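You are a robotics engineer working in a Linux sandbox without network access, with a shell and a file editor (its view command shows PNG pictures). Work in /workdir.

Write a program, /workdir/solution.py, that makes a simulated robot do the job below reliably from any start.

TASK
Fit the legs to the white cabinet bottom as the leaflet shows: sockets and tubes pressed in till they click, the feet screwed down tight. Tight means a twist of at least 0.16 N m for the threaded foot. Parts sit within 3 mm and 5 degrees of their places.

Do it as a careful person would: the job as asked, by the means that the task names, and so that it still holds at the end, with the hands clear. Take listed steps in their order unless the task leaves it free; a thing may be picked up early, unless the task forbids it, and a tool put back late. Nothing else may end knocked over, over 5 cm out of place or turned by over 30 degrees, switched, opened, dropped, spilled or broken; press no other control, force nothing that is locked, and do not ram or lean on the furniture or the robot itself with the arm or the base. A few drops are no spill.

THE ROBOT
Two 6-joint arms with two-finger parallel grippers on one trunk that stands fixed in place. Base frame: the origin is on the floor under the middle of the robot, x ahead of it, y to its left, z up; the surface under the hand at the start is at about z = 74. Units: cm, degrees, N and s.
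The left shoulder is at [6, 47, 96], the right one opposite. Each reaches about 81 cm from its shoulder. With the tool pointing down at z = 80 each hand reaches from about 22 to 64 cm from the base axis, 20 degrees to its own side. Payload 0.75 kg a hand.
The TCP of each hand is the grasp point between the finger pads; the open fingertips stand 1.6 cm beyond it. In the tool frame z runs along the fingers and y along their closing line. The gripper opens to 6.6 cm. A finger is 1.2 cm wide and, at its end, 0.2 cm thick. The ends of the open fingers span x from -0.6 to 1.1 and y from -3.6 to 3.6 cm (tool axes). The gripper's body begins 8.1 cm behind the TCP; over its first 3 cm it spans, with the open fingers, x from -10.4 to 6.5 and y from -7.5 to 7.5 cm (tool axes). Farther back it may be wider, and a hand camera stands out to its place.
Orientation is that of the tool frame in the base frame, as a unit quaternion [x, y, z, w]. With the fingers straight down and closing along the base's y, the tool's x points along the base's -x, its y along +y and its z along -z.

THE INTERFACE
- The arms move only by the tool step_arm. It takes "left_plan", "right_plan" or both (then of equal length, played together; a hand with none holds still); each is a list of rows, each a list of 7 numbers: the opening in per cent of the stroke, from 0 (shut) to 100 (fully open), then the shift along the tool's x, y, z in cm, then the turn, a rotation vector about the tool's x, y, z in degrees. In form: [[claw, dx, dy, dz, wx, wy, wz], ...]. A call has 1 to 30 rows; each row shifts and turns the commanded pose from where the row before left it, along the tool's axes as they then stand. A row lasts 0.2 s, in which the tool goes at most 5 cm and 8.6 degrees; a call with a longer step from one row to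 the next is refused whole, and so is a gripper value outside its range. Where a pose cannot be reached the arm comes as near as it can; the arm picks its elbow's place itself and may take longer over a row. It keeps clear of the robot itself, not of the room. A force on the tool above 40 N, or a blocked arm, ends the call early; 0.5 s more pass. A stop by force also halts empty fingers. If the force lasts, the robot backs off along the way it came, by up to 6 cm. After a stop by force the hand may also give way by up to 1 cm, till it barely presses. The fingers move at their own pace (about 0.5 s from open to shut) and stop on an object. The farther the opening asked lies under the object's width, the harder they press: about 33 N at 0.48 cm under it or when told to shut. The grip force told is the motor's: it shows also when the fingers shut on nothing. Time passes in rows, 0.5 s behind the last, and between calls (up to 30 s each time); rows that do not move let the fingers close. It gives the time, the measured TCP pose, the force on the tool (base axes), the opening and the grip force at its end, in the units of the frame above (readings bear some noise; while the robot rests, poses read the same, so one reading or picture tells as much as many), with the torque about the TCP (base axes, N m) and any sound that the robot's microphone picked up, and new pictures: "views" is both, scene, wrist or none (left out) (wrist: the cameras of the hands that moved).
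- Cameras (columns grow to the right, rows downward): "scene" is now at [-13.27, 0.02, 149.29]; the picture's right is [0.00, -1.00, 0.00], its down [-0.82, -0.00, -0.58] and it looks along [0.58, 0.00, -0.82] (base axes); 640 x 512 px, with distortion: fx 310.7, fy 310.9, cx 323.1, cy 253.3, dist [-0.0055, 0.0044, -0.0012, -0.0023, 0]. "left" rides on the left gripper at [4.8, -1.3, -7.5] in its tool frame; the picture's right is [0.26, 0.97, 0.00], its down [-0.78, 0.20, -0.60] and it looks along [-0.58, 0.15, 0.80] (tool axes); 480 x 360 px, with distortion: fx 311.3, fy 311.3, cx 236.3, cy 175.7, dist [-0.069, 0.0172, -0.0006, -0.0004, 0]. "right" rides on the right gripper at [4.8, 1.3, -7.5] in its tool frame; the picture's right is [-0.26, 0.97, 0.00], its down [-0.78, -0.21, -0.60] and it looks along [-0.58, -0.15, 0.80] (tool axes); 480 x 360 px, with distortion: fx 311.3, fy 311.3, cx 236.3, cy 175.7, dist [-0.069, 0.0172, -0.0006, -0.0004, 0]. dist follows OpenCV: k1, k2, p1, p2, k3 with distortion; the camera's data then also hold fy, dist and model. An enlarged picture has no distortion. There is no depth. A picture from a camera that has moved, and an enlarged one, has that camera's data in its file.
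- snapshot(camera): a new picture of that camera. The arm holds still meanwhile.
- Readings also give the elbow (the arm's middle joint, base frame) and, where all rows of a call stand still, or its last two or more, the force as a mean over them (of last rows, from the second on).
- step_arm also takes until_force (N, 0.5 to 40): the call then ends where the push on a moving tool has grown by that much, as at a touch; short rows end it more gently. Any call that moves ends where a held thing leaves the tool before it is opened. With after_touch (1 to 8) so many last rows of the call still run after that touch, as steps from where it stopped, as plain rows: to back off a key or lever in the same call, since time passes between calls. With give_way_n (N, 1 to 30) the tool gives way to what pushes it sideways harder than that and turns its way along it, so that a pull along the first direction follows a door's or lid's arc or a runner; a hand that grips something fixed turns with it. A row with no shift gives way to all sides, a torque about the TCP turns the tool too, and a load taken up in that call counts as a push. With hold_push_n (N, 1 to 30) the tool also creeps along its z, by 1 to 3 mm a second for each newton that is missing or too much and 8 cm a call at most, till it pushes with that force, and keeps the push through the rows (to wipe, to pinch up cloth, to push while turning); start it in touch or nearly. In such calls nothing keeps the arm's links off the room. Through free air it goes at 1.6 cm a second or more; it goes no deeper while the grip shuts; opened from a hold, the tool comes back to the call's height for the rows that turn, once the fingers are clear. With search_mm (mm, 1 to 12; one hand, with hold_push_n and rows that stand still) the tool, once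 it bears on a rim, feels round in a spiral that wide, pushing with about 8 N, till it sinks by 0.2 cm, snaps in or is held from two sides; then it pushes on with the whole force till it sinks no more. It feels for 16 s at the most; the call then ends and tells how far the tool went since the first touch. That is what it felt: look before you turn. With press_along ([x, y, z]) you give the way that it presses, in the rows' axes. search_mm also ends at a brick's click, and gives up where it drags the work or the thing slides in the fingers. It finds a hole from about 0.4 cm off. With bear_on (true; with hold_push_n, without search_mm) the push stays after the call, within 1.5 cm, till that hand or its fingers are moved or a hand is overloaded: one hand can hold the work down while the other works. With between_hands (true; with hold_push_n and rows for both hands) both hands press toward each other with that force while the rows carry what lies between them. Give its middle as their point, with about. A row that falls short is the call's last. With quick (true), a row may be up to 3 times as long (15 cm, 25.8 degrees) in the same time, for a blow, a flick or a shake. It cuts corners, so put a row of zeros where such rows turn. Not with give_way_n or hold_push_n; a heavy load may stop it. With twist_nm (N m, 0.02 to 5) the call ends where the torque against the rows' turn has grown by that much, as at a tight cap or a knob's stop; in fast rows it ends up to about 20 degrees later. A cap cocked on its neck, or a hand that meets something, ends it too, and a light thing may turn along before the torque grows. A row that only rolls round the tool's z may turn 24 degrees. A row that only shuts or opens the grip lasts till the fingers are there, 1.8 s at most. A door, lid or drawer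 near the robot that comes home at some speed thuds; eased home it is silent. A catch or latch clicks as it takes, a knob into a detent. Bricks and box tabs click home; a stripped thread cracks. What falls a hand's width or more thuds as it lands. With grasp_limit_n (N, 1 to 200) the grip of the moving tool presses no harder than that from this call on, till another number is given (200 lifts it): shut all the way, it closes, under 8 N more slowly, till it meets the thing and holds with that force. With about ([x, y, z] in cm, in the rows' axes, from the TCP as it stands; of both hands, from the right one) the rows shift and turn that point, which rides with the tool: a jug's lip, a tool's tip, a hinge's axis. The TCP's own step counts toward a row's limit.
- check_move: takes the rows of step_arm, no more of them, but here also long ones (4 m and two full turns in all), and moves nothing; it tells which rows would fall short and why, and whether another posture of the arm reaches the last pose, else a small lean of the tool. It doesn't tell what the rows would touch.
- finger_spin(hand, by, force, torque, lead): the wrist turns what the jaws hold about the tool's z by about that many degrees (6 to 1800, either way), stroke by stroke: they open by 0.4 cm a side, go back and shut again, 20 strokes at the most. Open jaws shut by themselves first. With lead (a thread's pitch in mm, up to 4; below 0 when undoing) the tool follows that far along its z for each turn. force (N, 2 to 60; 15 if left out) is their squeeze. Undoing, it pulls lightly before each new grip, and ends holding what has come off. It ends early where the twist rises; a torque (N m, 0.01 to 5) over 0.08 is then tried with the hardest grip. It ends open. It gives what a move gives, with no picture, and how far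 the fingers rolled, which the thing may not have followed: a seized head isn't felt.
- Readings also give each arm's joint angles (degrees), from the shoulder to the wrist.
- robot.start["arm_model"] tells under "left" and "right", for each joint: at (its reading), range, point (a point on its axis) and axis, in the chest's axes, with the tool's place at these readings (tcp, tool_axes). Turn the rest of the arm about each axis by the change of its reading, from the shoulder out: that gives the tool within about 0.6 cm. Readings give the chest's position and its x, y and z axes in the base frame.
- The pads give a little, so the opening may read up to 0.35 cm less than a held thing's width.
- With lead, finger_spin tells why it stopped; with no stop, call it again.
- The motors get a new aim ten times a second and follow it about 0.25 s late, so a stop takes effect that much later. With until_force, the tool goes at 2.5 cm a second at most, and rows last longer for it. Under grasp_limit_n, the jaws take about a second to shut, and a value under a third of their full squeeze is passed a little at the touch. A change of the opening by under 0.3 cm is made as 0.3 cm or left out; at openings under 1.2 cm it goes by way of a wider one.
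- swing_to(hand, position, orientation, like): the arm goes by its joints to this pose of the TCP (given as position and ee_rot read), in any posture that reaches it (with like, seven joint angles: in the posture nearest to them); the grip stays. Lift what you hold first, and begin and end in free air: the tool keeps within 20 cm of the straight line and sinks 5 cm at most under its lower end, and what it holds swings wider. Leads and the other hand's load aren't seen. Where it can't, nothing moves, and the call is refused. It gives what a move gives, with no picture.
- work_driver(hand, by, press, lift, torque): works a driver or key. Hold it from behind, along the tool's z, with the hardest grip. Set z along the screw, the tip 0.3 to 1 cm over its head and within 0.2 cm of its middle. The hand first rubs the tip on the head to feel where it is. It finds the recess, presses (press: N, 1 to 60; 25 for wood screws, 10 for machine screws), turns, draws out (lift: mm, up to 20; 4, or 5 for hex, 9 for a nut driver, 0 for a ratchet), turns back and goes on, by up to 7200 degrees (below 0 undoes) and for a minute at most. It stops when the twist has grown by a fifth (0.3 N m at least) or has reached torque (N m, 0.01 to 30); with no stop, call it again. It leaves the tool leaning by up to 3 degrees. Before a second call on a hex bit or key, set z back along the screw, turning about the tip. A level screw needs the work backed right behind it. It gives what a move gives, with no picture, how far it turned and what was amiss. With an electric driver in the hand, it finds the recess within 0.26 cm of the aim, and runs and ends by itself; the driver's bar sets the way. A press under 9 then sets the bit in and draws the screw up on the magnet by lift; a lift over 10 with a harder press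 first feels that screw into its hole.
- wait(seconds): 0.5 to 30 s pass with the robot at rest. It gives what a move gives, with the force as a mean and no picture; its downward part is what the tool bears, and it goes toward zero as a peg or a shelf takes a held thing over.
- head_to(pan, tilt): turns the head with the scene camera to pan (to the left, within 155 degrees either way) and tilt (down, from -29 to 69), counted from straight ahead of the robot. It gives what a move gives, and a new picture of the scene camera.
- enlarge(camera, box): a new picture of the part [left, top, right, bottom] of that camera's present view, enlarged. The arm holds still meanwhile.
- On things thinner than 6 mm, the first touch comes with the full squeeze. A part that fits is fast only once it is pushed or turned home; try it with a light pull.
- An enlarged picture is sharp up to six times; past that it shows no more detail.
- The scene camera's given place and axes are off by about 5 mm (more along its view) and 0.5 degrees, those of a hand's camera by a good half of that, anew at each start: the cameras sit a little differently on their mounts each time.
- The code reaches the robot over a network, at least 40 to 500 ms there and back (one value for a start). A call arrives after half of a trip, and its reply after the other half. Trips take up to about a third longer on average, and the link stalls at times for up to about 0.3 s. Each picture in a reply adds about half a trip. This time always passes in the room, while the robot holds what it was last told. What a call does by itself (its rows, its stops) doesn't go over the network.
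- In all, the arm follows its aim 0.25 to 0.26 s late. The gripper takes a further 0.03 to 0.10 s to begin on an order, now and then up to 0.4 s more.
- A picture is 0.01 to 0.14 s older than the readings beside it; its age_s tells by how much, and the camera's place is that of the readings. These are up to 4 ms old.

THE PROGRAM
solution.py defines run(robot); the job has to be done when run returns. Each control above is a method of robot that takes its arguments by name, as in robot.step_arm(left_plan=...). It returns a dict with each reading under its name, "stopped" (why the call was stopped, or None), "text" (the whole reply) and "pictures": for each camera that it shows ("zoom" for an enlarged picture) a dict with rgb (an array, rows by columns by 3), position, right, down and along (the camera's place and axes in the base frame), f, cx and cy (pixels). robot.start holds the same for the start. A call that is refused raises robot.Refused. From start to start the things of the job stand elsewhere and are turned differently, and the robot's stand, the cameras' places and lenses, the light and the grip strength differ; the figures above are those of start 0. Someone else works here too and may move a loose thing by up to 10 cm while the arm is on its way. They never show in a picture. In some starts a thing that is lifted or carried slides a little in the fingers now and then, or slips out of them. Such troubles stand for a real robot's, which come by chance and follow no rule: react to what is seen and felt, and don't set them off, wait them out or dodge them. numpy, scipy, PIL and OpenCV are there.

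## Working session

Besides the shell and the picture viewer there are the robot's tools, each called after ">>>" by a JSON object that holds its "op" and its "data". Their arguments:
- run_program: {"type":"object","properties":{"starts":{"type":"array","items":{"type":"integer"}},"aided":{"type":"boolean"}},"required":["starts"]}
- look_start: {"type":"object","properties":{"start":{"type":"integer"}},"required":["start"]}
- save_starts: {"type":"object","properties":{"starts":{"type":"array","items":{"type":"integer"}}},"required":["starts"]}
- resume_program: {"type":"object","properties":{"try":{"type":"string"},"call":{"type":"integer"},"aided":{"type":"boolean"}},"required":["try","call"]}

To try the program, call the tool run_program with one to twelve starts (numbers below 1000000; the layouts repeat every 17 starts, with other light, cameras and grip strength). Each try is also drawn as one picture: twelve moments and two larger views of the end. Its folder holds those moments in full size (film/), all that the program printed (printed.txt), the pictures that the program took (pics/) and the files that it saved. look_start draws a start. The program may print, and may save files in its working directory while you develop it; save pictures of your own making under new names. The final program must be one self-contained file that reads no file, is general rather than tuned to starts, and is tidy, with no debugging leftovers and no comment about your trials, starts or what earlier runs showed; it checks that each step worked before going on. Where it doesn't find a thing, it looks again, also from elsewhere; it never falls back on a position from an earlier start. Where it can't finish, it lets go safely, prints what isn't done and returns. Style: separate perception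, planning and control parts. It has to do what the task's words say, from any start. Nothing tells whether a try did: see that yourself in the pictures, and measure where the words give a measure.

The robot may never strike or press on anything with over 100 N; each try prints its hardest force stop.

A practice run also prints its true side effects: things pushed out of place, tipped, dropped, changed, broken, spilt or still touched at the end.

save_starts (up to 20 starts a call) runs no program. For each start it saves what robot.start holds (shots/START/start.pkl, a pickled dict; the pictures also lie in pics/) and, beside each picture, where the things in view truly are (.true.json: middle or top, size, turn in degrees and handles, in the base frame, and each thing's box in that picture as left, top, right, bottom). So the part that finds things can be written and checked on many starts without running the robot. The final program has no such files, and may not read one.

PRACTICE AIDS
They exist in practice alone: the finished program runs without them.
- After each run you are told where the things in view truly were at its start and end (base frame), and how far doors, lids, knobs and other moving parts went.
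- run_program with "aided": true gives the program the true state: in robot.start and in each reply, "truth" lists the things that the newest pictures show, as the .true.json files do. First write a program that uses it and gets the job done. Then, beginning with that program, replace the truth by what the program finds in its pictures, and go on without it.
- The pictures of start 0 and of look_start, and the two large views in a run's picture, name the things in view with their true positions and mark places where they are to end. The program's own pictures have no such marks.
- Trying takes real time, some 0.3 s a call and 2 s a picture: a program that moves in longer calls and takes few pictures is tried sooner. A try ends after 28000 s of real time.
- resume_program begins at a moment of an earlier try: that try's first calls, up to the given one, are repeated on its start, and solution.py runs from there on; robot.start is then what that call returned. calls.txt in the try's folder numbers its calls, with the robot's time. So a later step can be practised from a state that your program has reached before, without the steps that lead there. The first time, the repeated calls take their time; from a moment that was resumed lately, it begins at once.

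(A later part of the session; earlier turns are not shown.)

View /workdir/v/a.png

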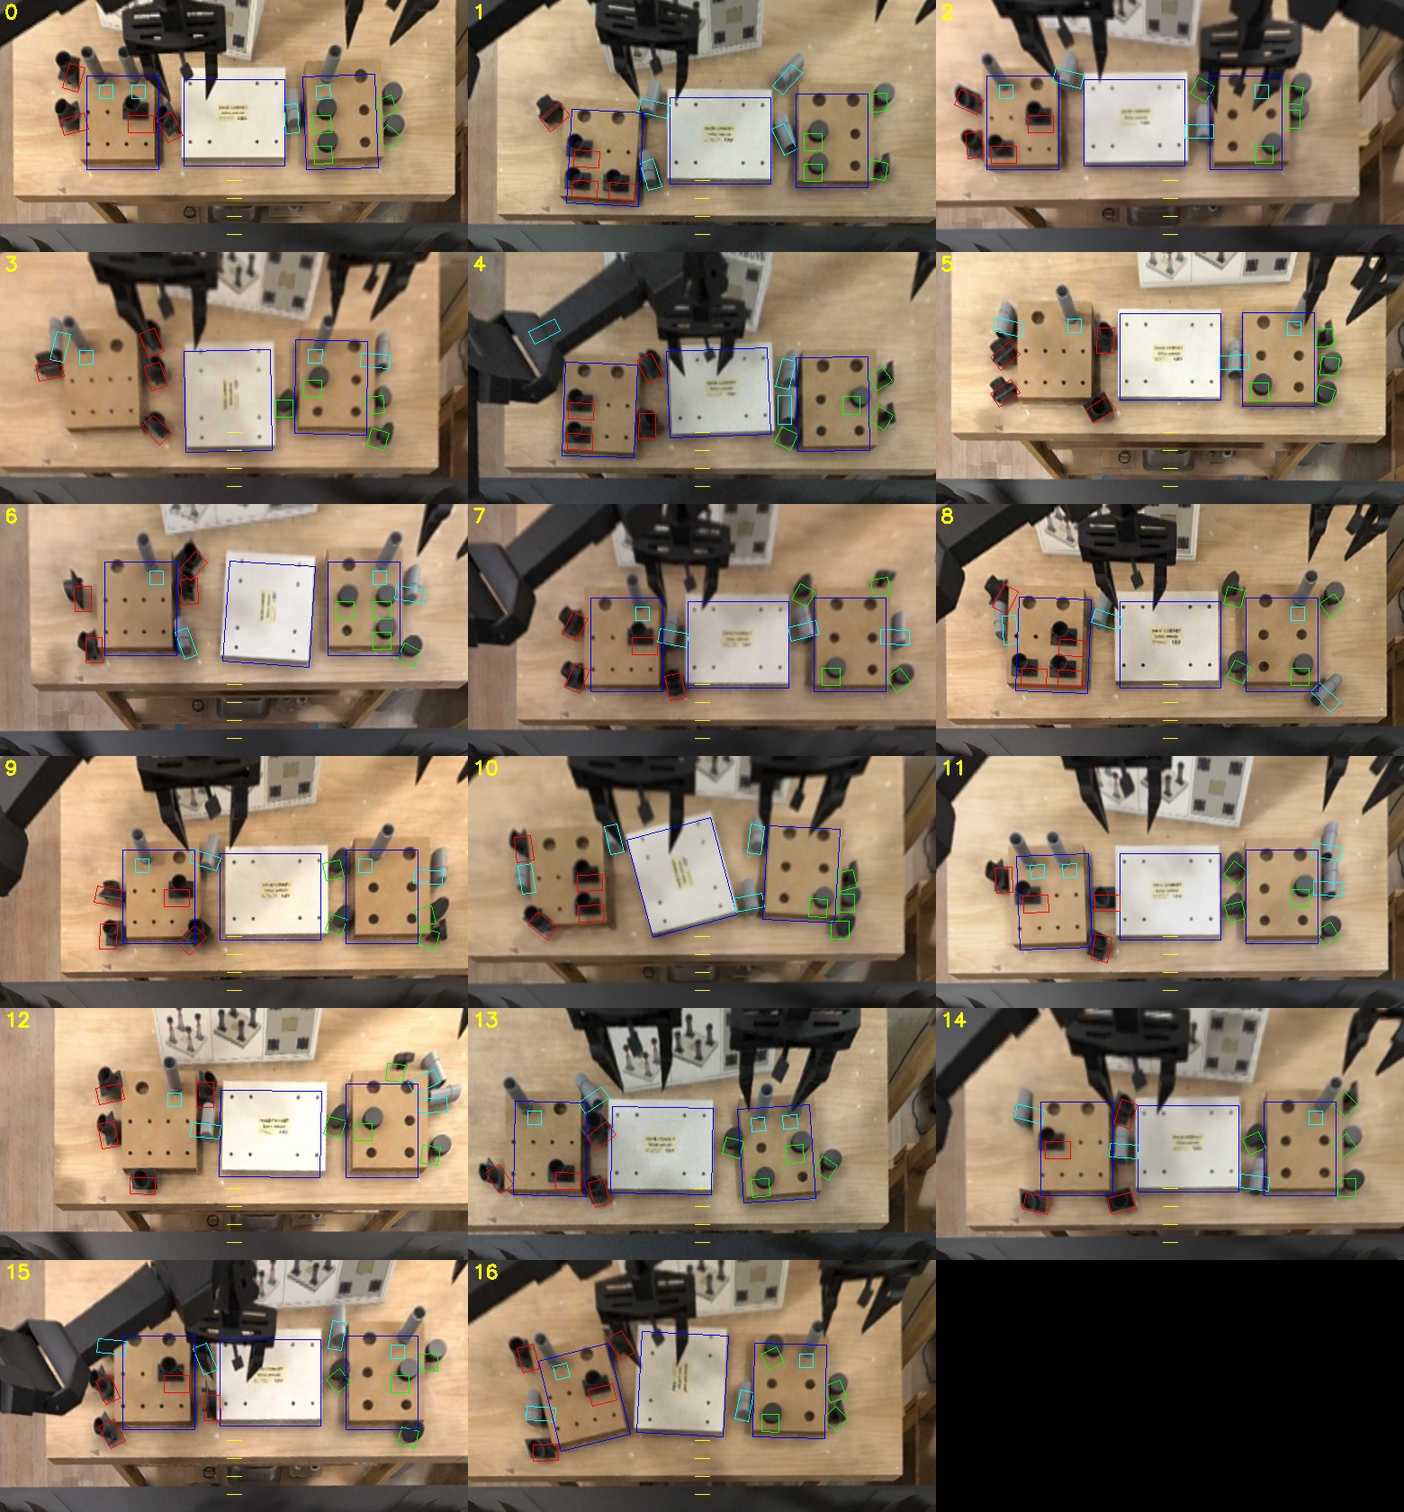

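```bash
cd /workdir && ls && wc -l src/*.py *.py && cat src/00_base.py
```

```text
V.pkl
an1.py
an2.py
build.py
cal1.pkl
cal1.py
cal2.py
cals.pkl
dev.py
devlog.py
dims.py
dims2.py
exp
exphead.py
fr1.py
kin.py
lay.py
lay2.py
mont.py
pics
runs
shots
solution.py
src
st1.py
st2.py
start0
t.py
v
  153 src/00_base.py
  118 src/10_shape.py
  158 src/20_fit.py
   31 src/30_calib.py
  117 src/50_arm.py
   18 an1.py
   25 an2.py
    7 build.py
   36 cal1.py
   40 cal2.py
   43 dev.py
   16 devlog.py
   18 dims.py
   40 dims2.py
   44 exphead.py
   43 fr1.py
   25 kin.py
   12 lay.py
   17 lay2.py
   14 mont.py
  646 solution.py
   38 st1.py
   19 st2.py
   21 t.py
 1699 total
import itertools
from dataclasses import dataclass, field

import cv2
import numpy as np
from scipy.ndimage import gaussian_filter1d
from scipy.optimize import least_squares
from scipy.spatial import ConvexHull
from scipy.spatial.transform import Rotation

# ======================================================================================
# Geometry
# ======================================================================================

UP = np.array([0.0, 0.0, 1.0])


def unit(v):
    v = np.asarray(v, float)
    return v / np.maximum(np.linalg.norm(v, axis=-1, keepdims=True), 1e-12)


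def pose(R=None, p=None):
    T = np.eye(4)
    if R is not None:
        T[:3, :3] = R
    if p is not None:
        T[:3, 3] = p
    return T


def shift(x, y=None, z=None):
    return pose(p=x if y is None else (x, y, z))


def turn(axis, degrees):
    """Rotation(s) about the x, y or z axis as 4 x 4 matrices."""
    a = np.radians(np.asarray(degrees, float))
    i, j = {"x": (1, 2), "y": (2, 0), "z": (0, 1)}[axis]
    T = np.broadcast_to(np.eye(4), a.shape + (4, 4)).copy()
    T[..., i, i] = T[..., j, j] = np.cos(a)
    T[..., j, i], T[..., i, j] = np.sin(a), -np.sin(a)
    return T


def inverse(T):
    out = np.zeros_like(T)
    out[..., :3, :3] = np.swapaxes(T[..., :3, :3], -1, -2)
    out[..., :3, 3] = -np.einsum("...ij,...j->...i", out[..., :3, :3], T[..., :3, 3])
    out[..., 3, 3] = 1
    return out


def apply(T, points):
    points = np.asarray(points, float)
    if T.ndim == 2:
        return points @ T[:3, :3].T + T[:3, 3]
    return points @ np.swapaxes(T[..., :3, :3], -1, -2) + T[..., None, :3, 3]


def spin(rotvec):
    """Rotation matrix of a rotation vector in degrees."""
    return cv2.Rodrigues(np.radians(np.asarray(rotvec, float)))[0]


def rotvec_of(R):
    return Rotation.from_matrix(R[..., :3, :3]).as_rotvec(degrees=True)


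def nudge(T, d):
    """T shifted by d[:3] and turned about its own origin by d[3:], both in the outer axes."""
    return pose(spin(d[3:6]) @ T[:3, :3], T[:3, 3] + d[:3])


def offset(A, B):
    """The nudge that takes A to B."""
    return np.r_[B[:3, 3] - A[:3, 3], rotvec_of(B[:3, :3] @ A[:3, :3].T)]


def angle(a, b):
    return np.degrees(np.arccos(np.clip(np.sum(unit(a) * unit(b), axis=-1), -1, 1)))


def wrap(degrees, period=360.0):
    return (degrees + period / 2) % period - period / 2


def heading(v):
    return np.degrees(np.arctan2(v[..., 1], v[..., 0]))


def length(v):
    return np.linalg.norm(v, axis=-1)


class Kinematics:
    """Closed-form kinematics of one arm, with the link sizes that the robot reports."""

    def __init__(self, model, chest):
        six = [0, 1, 3, 4, 5, 6]
        points, at = np.array(model["point"])[six], np.array(model["at"])[six]
        self.side = float(np.sign(model["axis"][0][2]))
        self.shoulder = points[1] + chest
        self.upper = length(points[2] - points[1])
        self.fore = length(points[4] - points[2])
        self.hand = length(np.array(model["tcp"]) - points[4])
        upper = points[2] - points[1]
        outward = upper[0] * np.cos(np.radians(at[0])) + upper[1] * np.sin(np.radians(self.side * at[0]))
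        self.crook = np.degrees(np.arctan2(outward, upper[2])) - at[1]
        self.low, self.high = np.array(model["range"])[six].T

    def frames(self, q):
        """Frames after each joint, and last the tool's."""
        q = np.moveaxis(np.asarray(q, float), -1, 0)
        waist = shift(self.shoulder) @ turn("z", self.side * q[0])
        upper = waist @ turn("y", q[1] + self.crook)
        fore = upper @ shift(0, 0, self.upper) @ turn("y", q[2] - self.crook)
        roll = fore @ turn("z", self.side * q[3])
        wrist = roll @ shift(0, 0, self.fore) @ turn("y", q[4])
        hand = wrist @ turn("z", self.side * q[5])
        return waist, upper, fore, roll, wrist, hand, hand @ shift(0, 0, self.hand)

    def tool(self, q):
        return self.frames(q)[-1]

    def axes(self, q):
        frames = self.frames(q)
        signs = (self.side, 1, 1, self.side, 1, self.side)
        axes = np.array([s * F[:3, k] for F, k, s in zip(frames, (2, 1, 1, 2, 1, 2), signs)])
        return axes, np.array([F[:3, 3] for F in frames[:6]]), frames

    def jacobian(self, q, point=None):
        """Shift (cm) of the point and turn (radians) of the tool for a radian of each joint."""
        axes, origins, frames = self.axes(q)
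        point = frames[-1][:3, 3] if point is None else point
        return np.vstack([np.cross(axes, point - origins).T, axes.T])

    def joints(self, T):
        """Elbow-up joint angles for tool poses; not a number where they are out of reach."""
        wrist = T[..., :3, 3] - self.hand * T[..., :3, 2] - self.shoulder
        out, span = length(wrist[..., :2]), length(wrist)
        with np.errstate(invalid="ignore"):
            bend = np.arccos((span ** 2 - self.upper ** 2 - self.fore ** 2) / (2 * self.upper * self.fore))
        lean = np.arctan2(out, wrist[..., 2]) - np.arctan2(self.fore * np.sin(bend),
                                                           self.upper + self.fore * np.cos(bend))
        yaw = heading(wrist)
        M = inverse(turn("z", yaw) @ turn("y", np.degrees(lean + bend))) @ T
        q = [self.side * yaw, np.degrees(lean) - self.crook, np.degrees(bend) + self.crook,
             self.side * np.degrees(np.arctan2(M[..., 1, 2], M[..., 0, 2])),
             np.degrees(np.arccos(np.clip(M[..., 2, 2], -1, 1))),
             self.side * np.degrees(np.arctan2(M[..., 2, 1], -M[..., 2, 0]))]
        return np.stack(q, axis=-1)
```

```bash
cd /workdir && cat src/10_shape.py src/20_fit.py
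```

```text
# ======================================================================================
# Shapes
# ======================================================================================


class Round:
    """An upright cylinder, bored from above down to `floor` if `bore` is given."""

    def __init__(self, radius, low, high, bore=0.0, floor=0.0, at=(0.0, 0.0)):
        self.radius, self.low, self.high, self.bore, self.floor = radius, low, high, bore, floor
        self.at = np.array(at, float)

    def _span(self, start, way, radius, low, high):
        p, d = start[:, :2] - self.at, way[:, :2]
        a, b = np.sum(d * d, 1) + 1e-12, np.sum(p * d, 1)
        root = np.sqrt(np.maximum(b * b - a * (np.sum(p * p, 1) - radius ** 2), 0))
        rise = np.where(np.abs(way[:, 2]) < 1e-9, 1e-9, way[:, 2])
        t0, t1 = (low - start[:, 2]) / rise, (high - start[:, 2]) / rise
        return (np.maximum(np.maximum((-b - root) / a, np.minimum(t0, t1)), 0),
                np.minimum(np.minimum((-b + root) / a, np.maximum(t0, t1)), 1))

    def blocks(self, start, way, grow):
        enter, leave = self._span(start, way, self.radius + grow, self.low - grow, self.high + grow)
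        inside = leave - enter
        if self.bore:
            a, b = self._span(start, way, self.bore - grow, self.floor + grow, self.high + 1)
            inside = inside - np.maximum(np.minimum(leave, b) - np.maximum(enter, a), 0)
        return inside > 1e-7

    def distance(self, points):
        out = length(points[..., :2] - self.at) - self.radius
        along = np.abs(points[..., 2] - (self.low + self.high) / 2) - (self.high - self.low) / 2
        return np.hypot(np.maximum(out, 0), np.maximum(along, 0)) + np.minimum(np.maximum(out, along), 0)

    def corners(self):
        a = np.linspace(0, 2 * np.pi, 24, endpoint=False)
        ring = self.at + self.radius * np.c_[np.cos(a), np.sin(a)]
        return np.vstack([np.c_[ring, np.full(24, z)] for z in (self.low, self.high)])


class Block:
    """The convex hull of some points."""

    def __init__(self, points):
        self.points = np.array(points, float)
        self.planes = np.unique(ConvexHull(self.points).equations.round(5) + 0.0, axis=0)

    @classmethod
    def box(cls, xs, ys, zs):
        return cls(list(itertools.product(xs, ys, zs)))

    def blocks(self, start, way, grow):
        outside = start @ self.planes[:, :3].T + self.planes[:, 3] - grow
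        rate = way @ self.planes[:, :3].T
        t = -outside / np.where(np.abs(rate) < 1e-9, 1e-9, rate)
        return np.where(rate > -1e-9, t, 1).min(1).clip(max=1) > np.where(rate <= -1e-9, t, 0).max(1)

    def distance(self, points):
        return (points @ self.planes[:, :3].T + self.planes[:, 3]).max(-1)

    def corners(self):
        return self.points


class Shape:
    """A thing's solids, and the edges by which it is recognised, in its own frame.

    lines: pairs of points; rings: (x, y, z, radius); walls, whose outline shows: (x, y, radius, low, high).
    """

    def __init__(self, solids, lines=(), rings=(), walls=()):
        self.solids, self.lines, self.rings, self.walls = solids, list(lines), list(rings), list(walls)
        self.corners = np.vstack([s.corners() for s in solids])

    def hides(self, points, eye, grow=-0.02):
        hidden = np.zeros(len(points), bool)
        for solid in self.solids:
            hidden |= solid.blocks(points, eye - points, grow)
        return hidden

    def distance(self, points):
        return np.min([s.distance(points) for s in self.solids], axis=0)

    def edges(self, eye, step):
        """Points on the edges that can be seen from the eye, and the edges' directions there."""
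        lines = list(self.lines)
        for x, y, radius, low, high in self.walls:
            to_eye = eye[:2] - (x, y)
            if length(to_eye) > 1.2 * radius:
                a = np.arctan2(to_eye[1], to_eye[0]) + np.array([1, -1]) * np.arccos(radius / length(to_eye))
                lines += [((u, v, low), (u, v, high)) for u, v in (x, y) + radius * np.c_[np.cos(a), np.sin(a)]]
        points, ways = [], []
        for a, b in np.array(lines, float).reshape(-1, 2, 3):
            n = max(int(length(b - a) / step), 1)
            points.append(a + (np.arange(n)[:, None] + 0.5) / n * (b - a))
            ways.append(np.tile(unit(b - a), (n, 1)))
        for x, y, z, radius in self.rings:
            a = np.linspace(0, 2 * np.pi, max(int(2 * np.pi * radius / step), 14), endpoint=False)
            points.append(np.c_[x + radius * np.cos(a), y + radius * np.sin(a), np.full(len(a), z)])
            ways.append(np.c_[-np.sin(a), np.cos(a), np.zeros(len(a))])
        points, ways = np.vstack(points), np.vstack(ways)
        seen = ~self.hides(points, eye) & (length(np.cross(ways, unit(points - eye))) > 0.3)
        return points[seen], ways[seen]


def outline(x, y, z):
    corners = [(x, y, z), (-x, y, z), (-x, -y, z), (x, -y, z)]
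    return list(zip(corners, corners[1:] + corners[:1]))


def slab(x, y, thickness, holes):
    """A drilled board; its frame lies in the middle of its top face."""
    uprights = [((u, v, 0), (u, v, -thickness)) for u in (x, -x) for v in (y, -y)]
    return Shape([Block.box((-x, x), (-y, y), (-thickness, 0))],
                 outline(x, y, 0) + outline(x, y, -thickness) + uprights,
                 [(u, v, 0, radius) for u, v, radius in holes])


# ======================================================================================
# Perception: pictures, and shapes fitted to their edges
# ======================================================================================


class Picture:
    """A picture without distortion, and the pose that its camera is said to have."""

    def __init__(self, raw):
        self.focal = np.array([raw["f"], raw.get("fy", raw["f"])], float)
        self.centre = np.array([raw["cx"], raw["cy"]], float)
        rgb = np.ascontiguousarray(raw["rgb"], dtype=np.uint8)
        if raw.get("dist") is not None:
            K = np.array([[self.focal[0], 0, self.centre[0]], [0, self.focal[1], self.centre[1]], [0, 0, 1]])
            maps = cv2.initUndistortRectifyMap(K, np.array(raw["dist"], float), None, K, rgb.shape[1::-1], cv2.CV_32F)
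            rgb = cv2.remap(rgb, *maps, cv2.INTER_CUBIC, borderMode=cv2.BORDER_REPLICATE)
        self.rgb = rgb.astype(np.float32)
        self.size = np.array(rgb.shape[1::-1])
        axes = np.array([raw["right"], raw["down"], raw["along"]], float).T
        self.told = pose(Rotation.from_matrix(axes).as_matrix(), raw["position"])
        self._edge_maps = {}

    def pixels(self, points):
        return points[..., :2] / np.maximum(points[..., 2:], 0.5) * self.focal + self.centre

    def rays(self, pixels):
        flat = (np.asarray(pixels, float) - self.centre) / self.focal
        return np.concatenate([flat, np.ones(flat.shape[:-1] + (1,))], -1)

    def inside(self, pixels, margin=3):
        return np.all((pixels >= margin) & (pixels < self.size - margin), axis=-1)

    def colours(self, pixels):
        return cv2.remap(self.rgb, pixels.astype(np.float32), None, cv2.INTER_LINEAR,
                         borderMode=cv2.BORDER_REPLICATE)

    def crossings(self, pixels, normals, reach, keep=4):
        """Offsets and strengths (0 to 1) of the clearest edges along each normal."""
        s = np.arange(-np.ceil(reach) - 3, np.ceil(reach) + 3.1, 0.5)
        across = pixels[:, None] + s[:, None] * normals[:, None]
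        along = normals[:, None, ::-1] * (1, -1)
        profile = sum(self.colours(across + k * along) for k in (-2, -1, 0, 1, 2)) / 5
        slope = np.sqrt(np.mean((2 * gaussian_filter1d(profile, 1.6, axis=1, order=1)) ** 2, -1))
        contrast = slope / (profile.mean(-1) + 30) / EDGE_CONTRAST
        before, here, after = slope[:, :-2], slope[:, 1:-1], slope[:, 2:]
        peak = (here > before) & (here >= after) & (np.abs(s[1:-1]) <= reach)
        strength = np.where(peak, (contrast ** 2 / (1 + contrast ** 2))[:, 1:-1], 0)
        place = s[1:-1] + (0.25 * (after - before) / np.maximum(2 * here - before - after, 1e-6)).clip(-0.5, 0.5)
        best = np.argsort(-strength, axis=1)[:, :keep]
        return np.take_along_axis(place, best, 1), np.take_along_axis(strength, best, 1)

    def edge_maps(self, spread):
        """For each of eight directions, how near (on the scale of `spread` pixels) such an edge is."""
        if spread not in self._edge_maps:
            smooth = cv2.GaussianBlur(self.rgb, (0, 0), 1.1)
            gx, gy = (cv2.Sobel(smooth, cv2.CV_32F, a, 1 - a, scale=0.125) for a in (1, 0))
            xx, yy, xy = (gx * gx).mean(-1), (gy * gy).mean(-1), (gx * gy).mean(-1)
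            contrast = (xx + yy) / ((smooth.mean(-1) + 30) * EDGE_CONTRAST) ** 2
            direction = np.arctan2(2 * xy, xx - yy) / 2
            disc = cv2.getStructuringElement(cv2.MORPH_ELLIPSE, (2 * (spread // 2) + 1,) * 2)
            maps = [contrast / (1 + contrast) * np.cos(direction - k * np.pi / 8) ** 12 for k in range(8)]
            self._edge_maps[spread] = np.array([cv2.GaussianBlur(cv2.dilate(m.astype(np.float32), disc), (0, 0),
                                                                 spread / 3) for m in maps])
        return self._edge_maps[spread]


EDGE_CONTRAST = 0.03


@dataclass
class Sight:
    """A shape in a picture. `place` gives its pose in the camera's frame for the unknowns of a fit;
    `screens` are other shapes, with their poses in the camera's frame, that may stand in the way."""
    picture: Picture
    shape: Shape
    place: object
    screens: list = field(default_factory=list)
    spacing: float = 5.0

    def samples(self, x):
        """Edge points (own frame) that should show, with their pixels and their normals in the picture."""
        T = self.place(x)
        eye = inverse(T)[:3, 3]
        points, ways = self.shape.edges(eye, self.spacing * length(eye) / self.picture.focal[0])
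        seen = apply(T, points)
        keep = (seen[:, 2] > 2) & self.picture.inside(self.picture.pixels(seen))
        for shape, S in self.screens:
            to_screen = inverse(S)
            keep[keep] = ~shape.hides(apply(to_screen, seen[keep]), to_screen[:3, 3], 0.06)
        points, ways = points[keep], ways[keep]
        pixels = self.picture.pixels(apply(T, points))
        along = unit(self.picture.pixels(apply(T, points + 0.01 * ways)) - pixels)
        return points, pixels, along[:, ::-1] * (1, -1)

    def linearise(self, x, reach):
        points, pixels, normals = self.samples(x)
        if len(points) < 3:
            return np.zeros((0, len(x))), np.zeros((0, 4)), np.zeros((0, 4))
        moved = [self.picture.pixels(apply(self.place(x + 1e-3 * e), points)) for e in np.eye(len(x))]
        slopes = np.sum((np.array(moved) - pixels) * normals, -1).T / 1e-3
        return (slopes,) + self.picture.crossings(pixels, normals, reach)

    def support(self, x, width=1.2):
        """For each edge point that should show, how well the picture bears it out (0 to 1)."""
        _, pixels, normals = self.samples(x)
        if len(pixels) < 3:
            return np.zeros(0)
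        places, strengths = self.picture.crossings(pixels, normals, 3 * width)
        return (strengths * np.exp(-0.5 * (places / width) ** 2)).max(1)

    def slide(self, x, radius, spread):
        """The shift in the picture at which the edges match best, and that match (0 to 1)."""
        _, pixels, normals = self.samples(x)
        if len(pixels) < 8:
            return np.zeros(2), 0.0
        pick = slice(None, None, 1 + len(pixels) // 300)
        pixels, normals = pixels[pick], normals[pick]
        maps = self.picture.edge_maps(spread)
        kind = np.round(np.arctan2(normals[:, 1], normals[:, 0]) * 8 / np.pi).astype(int) % 8
        steps = np.arange(-radius, radius + 1, max(spread // 2, 1))
        shifts = np.stack(np.meshgrid(steps, steps), -1).reshape(-1, 2)
        at = np.round(pixels + shifts[:, None]).astype(int)
        fits = self.picture.inside(at, 0)
        at = at.clip(0, self.picture.size - 1)
        match = np.where(fits, maps[kind, at[..., 1], at[..., 0]], 0.25).mean(1)
        best = np.argmax(match - 0.03 * (length(shifts) / radius) ** 2)
        return shifts[best].astype(float), float(match[best])


@dataclass
class Fit:
    x: np.ndarray
    information: np.ndarray     # what the edges alone say, as an inverse covariance
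    covariance: np.ndarray
    score: float
    count: int


def fit_edges(sights, doubt, start=None, reaches=(10, 5, 3, 2)):
    """The unknowns, expected at zero within `doubt`, that lay the shapes' edges on the pictures' edges."""
    doubt = np.asarray(doubt, float)
    prior = np.diag(doubt ** -2.0) if doubt.ndim == 1 else np.linalg.inv(doubt)
    x = np.zeros(len(prior)) if start is None else np.array(start, float)
    information = 0 * prior
    for reach in reaches:
        slopes, places, strengths = (np.vstack(a) for a in zip(*[s.linearise(x, reach) for s in sights]))
        step = np.zeros(len(x))
        for width in np.geomspace(reach / 2, max(reach / 5, 0.6), 6):
            share = strengths * np.exp(-0.5 * ((places - (slopes @ step)[:, None]) / width) ** 2)
            share /= (share.sum(1, keepdims=True) + 0.15) * max(2.0, 2 * width) ** 2
            information = slopes.T @ (share.sum(1)[:, None] * slopes)
            step = np.linalg.solve(information + prior, slopes.T @ (share * places).sum(1) - prior @ x)
        x = x + step
    support = np.concatenate([s.support(x) for s in sights])
    return Fit(x, information, np.linalg.inv(information + prior), float(support.sum() / (len(support) + 5)),
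               len(support))
```

```bash
cd /workdir && cat src/30_calib.py src/50_arm.py
```

```text
class Calibration:
    """How an arm and its camera truly stand, as against what the motors tell.

    Unknowns: six joint offsets, shift and tilt of the arm's foot, shift and turn of the camera on its mount.
    """

    DOUBT = np.array([1, 0.5, 0.5, 3, 3, 3] + [0.6, 0.6, 0.3, 0.3, 0.3] + [0.35] * 6)

    def __init__(self, kinematics, mount):
        self.kin, self.told_mount = kinematics, mount
        self.x = np.zeros(len(self.DOUBT))

    def foot(self, x=None):
        x = self.x if x is None else x
        return shift(self.kin.shoulder + x[6:9]) @ pose(spin([x[9], x[10], 0])) @ shift(-self.kin.shoulder)

    def mount(self, x=None):
        return nudge(self.told_mount, (self.x if x is None else x)[11:17])

    def tool(self, q, x=None):
        x = self.x if x is None else x
        return self.foot(x) @ self.kin.tool(q + x[:6])

    def camera(self, q, x=None):
        return self.tool(q, x) @ self.mount(x)

    def joints(self, T):
        return self.kin.joints(inverse(self.foot()) @ T) - self.x[:6]


# ======================================================================================
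# Control: one arm
# ======================================================================================

STROKE = 6.6
STIFFNESS = np.array([43, 265, 227, 10, 37, 10.4])      # of the joints, N m a radian


def lag(q, way):
    """How far the motors' aim stands from joints that have come to rest moving that way (-1 to 1)."""
    a = np.radians(q)
    upper, fore = np.sin(a[1] + 0.196), np.sin(a[1] + a[2])
    hand = fore * np.cos(a[4]) + np.cos(a[1] + a[2]) * np.sin(a[4]) * np.cos(a[3])
    rising = np.array([0.16, -0.43 * upper, 0.11, 0.23, 0.23 - 0.22 * hand, 0.28])
    falling = np.array([-0.17, -0.27 - 1.54 * upper - 1.33 * fore - 0.29 * hand, -0.82, -0.18,
                        -0.25 - 0.13 * hand, -0.21])
    return (rising + falling) / 2 + way * (rising - falling) / 2


class Arm:
    """One arm. `q` is what its joints read, `aim` is what its motors have been told."""

    def __init__(self, robot, name):
        self.robot, self.name = robot, name
        start = robot.start
        start = robot.start
        self.kin = Kinematics(start["arm_model"][name], np.array(start["chest position"]))
        self.note(start)
        self.cal = Calibration(self.kin, inverse(self.told) @ Picture(start["pictures"][name]).told)
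        self.aim = self.q + lag(self.q, 0)
        self.opening = STROKE

    def note(self, reply):
        def read(key):
            return np.array(reply[f"{self.name}_{key}"], float)

        self.told = pose(Rotation.from_quat(read("ee_rot")).as_matrix(), read("position"))
        self.force, self.torque, self.gap = read("force"), read("wrist_torque"), float(read("finger_gap"))
        coarse = read("joint angles")[[0, 1, 3, 4, 5, 6]]
        slopes = self.kin.jacobian(coarse) * np.r_[[np.pi / 180] * 3, [1] * 3][:, None]
        weights = 1 / np.r_[[0.01] * 3, [0.04] * 3]
        self.q = coarse + np.linalg.lstsq(np.vstack([slopes * weights[:, None], np.eye(6) / 0.03]),
                                          np.r_[offset(self.kin.tool(coarse), self.told) * weights, np.zeros(6)],
                                          rcond=None)[0]
        return reply

    @property
    def tool(self):
        return self.cal.tool(self.q)

    def send(self, aims, opening=None, **options):
        """Plays these aims, one a row."""
        self.opening = self.opening if opening is None else opening
        claw = float(np.clip(100 * self.opening / STROKE, 0, 100))
        poses = self.kin.tool(np.vstack([self.aim, aims]))
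        steps = inverse(poses[:-1]) @ poses[1:]
        rows = [[claw, *step[:3, 3].tolist(), *rotvec_of(step).tolist()] for step in steps]
        reply = self.note(self.robot.step_arm(**{f"{self.name}_plan": rows}, **options))
        self.aim = np.array(aims[-1])
        return reply

    def swing(self, q):
        T = self.kin.tool(q)
        self.note(self.robot.swing_to(hand=self.name, position=T[:3, 3].tolist(),
                                      orientation=Rotation.from_matrix(T[:3, :3]).as_quat().tolist()))
        self.aim = np.array(q)

    def follow(self, path, opening=None, pace=1.0, **options):
        """Goes through these joint postures, leading each joint by what its friction needs."""
        path = np.vstack([self.q, path])
        poses = self.kin.tool(path)
        steps = inverse(poses[:-1]) @ poses[1:]
        cost = np.max([length(steps[:, :3, 3]) / 2.5, length(rotvec_of(steps)) / 6.0,
                       np.abs(np.diff(path, axis=0)).max(1) / 10.0], axis=0) / pace
        along = np.r_[0, np.cumsum(cost + 1e-6)]
        marks = np.linspace(0, along[-1], int(along[-1]) + 2)
        path = np.array([np.interp(marks, along, joint) for joint in path.T]).T
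        middle = lag(self.q, 0)
        way = ((self.aim - self.q - middle) / (lag(self.q, 1) - middle)).clip(-1, 1)
        aims = []
        for before, q in zip(path, path[1:]):
            way = (way + (q - before) / 0.15).clip(-1, 1)
            aims.append(q + lag(q, way))
        aims = self.divided(aims)
        for k in range(0, len(aims), 30):
            reply = self.send(aims[k:k + 30], opening, **options)
            if reply["stopped"]:
                break
        return reply

    def divided(self, aims):
        """The aims with more of them wherever a step is too long for one row."""
        aims = np.vstack([self.aim, aims])
        poses = self.kin.tool(aims)
        steps = inverse(poses[:-1]) @ poses[1:]
        parts = (np.maximum(length(steps[:, :3, 3]) / 4.5, length(rotvec_of(steps)) / 8.0)).astype(int) + 1
        return np.vstack([np.linspace(a, b, n + 1)[1:] for a, b, n in zip(aims, aims[1:], parts)])

    def line(self, T, **options):
        """Moves the tool straight to this pose."""
        here = self.tool
        d = offset(here, T)
        n = int(max(length(d[:3]), length(d[3:]) / 4)) + 1
        return self.follow([self.cal.joints(nudge(here, d * k / n)) for k in range(1, n + 1)], **options)

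    def grip(self, opening, **options):
        return self.send([self.aim] * 3, opening, **options)

    def lead(self, q, point, push, twist=0.0):
        """How far beyond the joints the aim must lie for the tool to push down at this point and twist clockwise."""
        slopes = self.kin.jacobian(q + self.cal.x[:6], apply(inverse(self.cal.foot()), point))
        return -np.degrees((slopes[2] * push / 100 + slopes[5] * twist) / STIFFNESS)

    def resync(self):
        middle, half = lag(self.q, 0), lag(self.q, 1) - lag(self.q, 0) + 0.3
        self.aim = self.q + middle + (self.aim - self.q - middle).clip(-half, half)
```

```bash
cd /workdir && cat build.py devlog.py exphead.py dev.py lay.py mont.py
```

```text
"""python3 build.py [experiment.py] : solution.py from src/ (plus logging and an experiment)"""
import glob,sys
parts=[open(f).read() for f in sorted(glob.glob('/workdir/src/[0-9]*.py'))]
text='\n\n\n'.join(p.strip('\n') for p in parts)+'\n'
if len(sys.argv)>1:
    text+='\n'+open('/workdir/devlog.py').read()+'\n'+open('/workdir/exphead.py').read()+'\n'+''.join(open(f).read()+'\n' for f in sys.argv[1:])
open('/workdir/solution.py','w').write(text)
class Logged:
    def __init__(s, robot):
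        s.r=robot; s.log=[('start',{},s.strip(robot.start))]; s.start=robot.start; s.Refused=robot.Refused
    def strip(s,r):
        d=dict(r)
        if 'pictures' in d: d['pictures']={c:{k:v for k,v in p.items() if k!='rgb'} for c,p in (d['pictures'] or {}).items()}
        return d
    def __getattr__(s,name):
        def f(**kw):
            try: r=getattr(s.r,name)(**kw)
            except s.Refused as e:
                s.log.append((name,kw,{'refused':str(e)})); raise
            s.log.append((name,kw,s.strip(r))); return r
        return f
    def save(s):
        import pickle; pickle.dump(s.log,open('log.pkl','wb'))
import time
def run(robot):
    if 'arm_model' not in robot.start or set(robot.start.get('pictures') or {})!={'scene','left','right'}:
        robot.start['arm_model']=MODEL; robot.start['pictures']={c:robot.snapshot(camera=c)['pictures'][c] for c in ('scene','left','right')}
    robot=Logged(robot); t0=time.time()
    try: go(robot)
    finally: robot.save(); print('real',time.time()-t0)
def zoom(robot,p,P,w,cam='scene'):
    d=np.array(P)-p['position']
    u=p['cx']+p['f']*(d@p['right'])/(d@p['along']); v=p['cy']+p['f']*(d@p['down'])/(d@p['along'])
    k=.8 if cam=='scene' else .75
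    return robot.enlarge(camera=cam,box=[int(u-w),int(v-w*k),int(u+w),int(v+w*k)])
def swing(robot,h,T):
    return robot.swing_to(hand=h,position=T[:3,3].tolist(),orientation=Rotation.from_matrix(T[:3,:3]).as_quat().tolist())

np.set_printoptions(precision=2,suppress=True,linewidth=200)
CAL0={'left':[0.4,-0.14,0.1,-1.32,-2.42,2.1,-0.78,-0.12,0.04,0.16,0.09,-0.14,-0.21,0,0.02,-0.06,-0.01],'right':[0.43,0.08,0.08,-1.51,-0.95,-1.36,-0.32,0.14,0.09,-0.13,-0.09,0.1,-0.01,0.08,-0.41,0.04,-0.01]}
def down(p,yaw=0,tilt=0):
    return shift(*p)@turn('z',yaw)@turn('y',180-tilt)
def tell(tag,A,r,T=None):
    extra=[l for l in r['text'].split('\n') if not l.startswith(('left_','right_','time','chest','head','left j','right j'))]
    print(tag,'t',r['time'],'at',A.tool[:3,3] if T is None else offset(T,A.tool),'lag',A.aim-A.q,'F',A.force,'gap',A.gap,r['stopped'] or '',*extra)
def near(r,name,p):
    c=[t for t in r.get('truth',[]) if t['name']==name]
    if c:
        t=min(c,key=lambda t:length(np.array(t['centre'])-p)); print('   truth',{k:v for k,v in t.items() if k not in('box','size','name')})
def press(A,point,P,forces=(5,10,15,20,24,28,32,36)):
    base=A.aim.copy()
    for f in forces:
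        r=A.send(A.divided([base+A.lead(A.q,point,f)]*2)); tell(f'press {f}',A,r,P)
        if r.get('heard') or r['stopped']: break
    A.send(A.divided([base]*2)); A.resync(); return r
def pick(A,G,opening,up=7,views='none'):
    A.line(shift(0,0,7)@G,opening=opening); A.line(shift(0,0,3)@G,pace=.5); A.line(G,pace=.4); tell('grip',A,A.grip(0),G)
    G=A.tool; r=A.line(shift(0,0,up)@G,pace=.5,views=views); return G
def hover(A,P,z,views='none'):
    A.line(shift(0,0,z+4)@P); A.line(shift(0,0,z+1)@P,pace=.5); r=A.line(shift(0,0,z)@P,pace=.3,views=views); tell('hover',A,r,P); return r
def leave(A,opening,up=6):
    A.grip(opening); r=A.line(shift(0,0,up)@A.tool,views='both',pace=.6); A.resync(); return r
MODEL={'left': {'at': [53.42, 23.95, 0.01, 67.69, -0.05, 89.08, 53.41], 'range': [[-175.0, 175.0], [-104.0, 70.0], [0.0, 0.0], [2.0, 178.0], [-175.0, 175.0], [-105.0, 126.0], [-175.0, 175.0]], 'point': [[6.0, 47.0, -4.81], [6.0, 47.0, 0.0], [6.0, 47.0, 0.0], [16.5, 32.85, 25.0], [28.42, 16.8, 24.43], [34.37, 8.77, 24.14], [34.3, 8.88, 13.67]], 'axis': [[0.0, 0.0, -1.0], [0.803, 0.596, 0.0], [0.0, 0.0, 0.0], [0.803, 0.596, 0.0], [-0.5958, 0.8026, 0.0286], [0.803, 0.596, 0.0008], [0.0068, -0.0106, 0.9999]], 'slides': [False, False, False, False, False, False, False], 'tcp': [34.25, 8.98, 4.17], 'tool_axes': [[-1.0, -0.0007, 0.006], [-0.0006, 0.9999, 0.0106], [-0.006, 0.0106, -0.9999]]}, 'right': {'at': [40.22, 6.12, 0.0, 79.79, -0.02, 94.77, 40.06], 'range': [[-175.0, 175.0], [-104.0, 70.0], [0.0, 0.0], [2.0, 178.0], [-175.0, 175.0], [-105.0, 126.0], [-175.0, 175.0]], 'point': [[6.0, -47.0, -4.8], [6.0, -47.0, 0.0], [6.0, -47.0, 0.0], [12.96, -41.11, 29.19], [28.2, -28.23, 30.62], [35.81, -21.79, 31.33], [35.72, -21.87, 20.86]], 'axis': [[0.0, 0.0, 1.0], [-0.6457, 0.7636, 0.0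], [0.0, 0.0, 0.0], [-0.6457, 0.7636, 0.0], [0.7616, 0.6441, 0.0712], [-0.6457, 0.7636, -0.0003], [-0.009, -0.008, -0.9999]], 'slides': [False, False, False, False, False, False, False], 'tcp': [35.64, -21.95, 11.36], 'tool_axes': [[-1.0, -0.0019, 0.0082], [-0.002, 1.0, -0.008], [-0.0082, -0.008, -0.9999]]}}
def pinch(p,az,tilt): return down(p,az,tilt)@shift(-.2,0,-.7)
def panel(robot,cam='left'):
    t=[t for t in robot.snapshot(camera=cam)['truth'] if t['name'].startswith('drill')][0]; print('   panel',t['centre'],t['yaw'])
    return shift(*t['centre'][:2],75.8)@turn('z',t['yaw'])
import glob,json,pickle,os,sys,time
for _f in sorted(glob.glob('/workdir/src/[0-9]*.py')): exec(compile(open(_f).read(),_f,'exec'))
from mont import mont
np.set_printoptions(precision=2,suppress=True,linewidth=200)
def load(f):
    raw=json.load(open(f.replace('.png','.json'))); raw['rgb']=cv2.imread(f)[...,::-1]
    return Picture(raw)
def draw(pic,sights,x,scale=1,gamma=1.0):
    im=np.ascontiguousarray(cv2.resize((255*(pic.rgb/255)**gamma).astype(np.uint8),None,fx=scale,fy=scale,interpolation=cv2.INTER_CUBIC))
    for s in sights:
        _,px,_=s.samples(x); sup=s.support(x)
        for p,w in zip(px,sup):
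            cv2.circle(im,tuple(np.round(((p+.5)*scale-.5)*16).astype(int)),int(10*scale**.5),(0,255,0) if w>.4 else (255,0,0),-1,cv2.LINE_AA,4)
    return im
def toolpose(r,h): return pose(Rotation.from_quat(r[h+'_ee_rot']).as_matrix(),r[h+'_position'])
def q6(r,h): return np.array(r[h+'_joint angles'])[[0,1,3,4,5,6]]
def pics_of(run):
    """log entries with their picture files attached"""
    L=pickle.load(open(run+'/log.pkl','rb'))
    files={c:sorted(glob.glob(f'{run}/pics/*_{c}.png'),key=lambda f:int(os.path.basename(f).split('_')[0])) for c in ('left','right','scene','zoom')}
    for name,kw,r in L:
        for c,p in (r.get('pictures') or {}).items():
            p['file']=files[c].pop(0) if files[c] else None
    return L
def qfine(K,r,h,told=None,mount=None):
    q=q6(r,h).astype(float); T=toolpose(r,h); w=np.r_[[1/.006]*3,[1/.04]*3]
    if told is not None: T=pose((told@inverse(mount))[:3,:3],T[:3,3]); w[3:]=1/.01
    J=K.jacobian(q).copy(); J[:3]*=np.pi/180
    A=np.vstack([J*w[:,None],np.eye(6)/.03]); b=np.r_[offset(K.tool(q),T)*w,np.zeros(6)]
    return q+np.linalg.lstsq(A,b,rcond=None)[0]
def calibs():
    D=pickle.load(open('/workdir/cal1.pkl','rb')); out={}
    for run,(st,rows) in D.items():
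        for h in ('left','right'):
            K=Kinematics(st['arm_model'][h],np.array([0,0,96.]))
            rr=[r for r in rows if r['h']==h and r['score']>.55]
            Ms=[inverse(toolpose(r['r'],h))@r['told'] for r in rr]
            M=pose(Rotation.from_matrix([m[:3,:3] for m in Ms]).mean().as_matrix(),np.mean([m[:3,3] for m in Ms],0))
            C=Calibration(K,M); qs=[qfine(K,r['r'],h,r['told'],M) for r in rr]
            W=[np.linalg.cholesky(np.linalg.inv(np.linalg.inv(r['info'])+np.diag([.02]*3+[.04]*3)**2)).T for r in rr]
            res=lambda x:np.concatenate([w@offset(C.camera(q,x),r['true']) for w,q,r in zip(W,qs,rr)]+[x/C.DOUBT])
            C.x=least_squares(res,C.x,loss='soft_l1').x; out[int(run.split('start')[1]),h]=C
    return out
from dev import *
def truth(n):
    out={}
    for f in glob.glob(f'/workdir/shots/{n}/pics/*.true.json'):
        for t in json.load(open(f))['things']: out[t['name'],tuple(t['centre'])]=t
    return list(out.values())
if __name__=='__main__':
  for n in range(17):
    T=truth(n); p=[t for t in T if t['name'].startswith('drill')][0]; P=shift(*p['centre'])@turn('z',p['yaw'])
    d=lambda c:(round(float(np.hypot(c[0]-6,c[1]-47))),round(float(np.hypot(c[0]-6,c[1]+47))))
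    s=sorted([d(apply(P,(x,y,0))) for x in(-9,9) for y in(-7.8,7.8)])
    print(n,p['centre'][:2],p['yaw'],'sites',s,'| S',[(d(t['centre'])[0],t['tilt']) for t in T if 'leg socket'==t['name']],'T',[(min(d(t['centre'])),t['tilt']) for t in T if 'leg tube'==t['name']],'F',[(d(t['centre'])[1],t['tilt']) for t in T if 'threaded foot'==t['name']])
import sys
from PIL import Image, ImageDraw
def mont(files,out,cols=2,scale=1.0,label=True):
    ims=[Image.open(f).convert('RGB') if isinstance(f,str) else Image.fromarray(f) for f in files]
    ims=[i.resize((int(i.width*scale),int(i.height*scale)),Image.LANCZOS) for i in ims]
    w=max(i.width for i in ims);h=max(i.height for i in ims)
    rows=(len(ims)+cols-1)//cols
    M=Image.new('RGB',(w*cols,h*rows))
    for k,i in enumerate(ims):
        if label and isinstance(files[k],str): ImageDraw.Draw(i).text((3,3),files[k].split('/')[-1],fill=(255,255,0))
        M.paste(i,((k%cols)*w,(k//cols)*h))
    M.save(out)
if __name__=='__main__':
    mont(sys.argv[4:],sys.argv[1],int(sys.argv[2]),float(sys.argv[3]))
```

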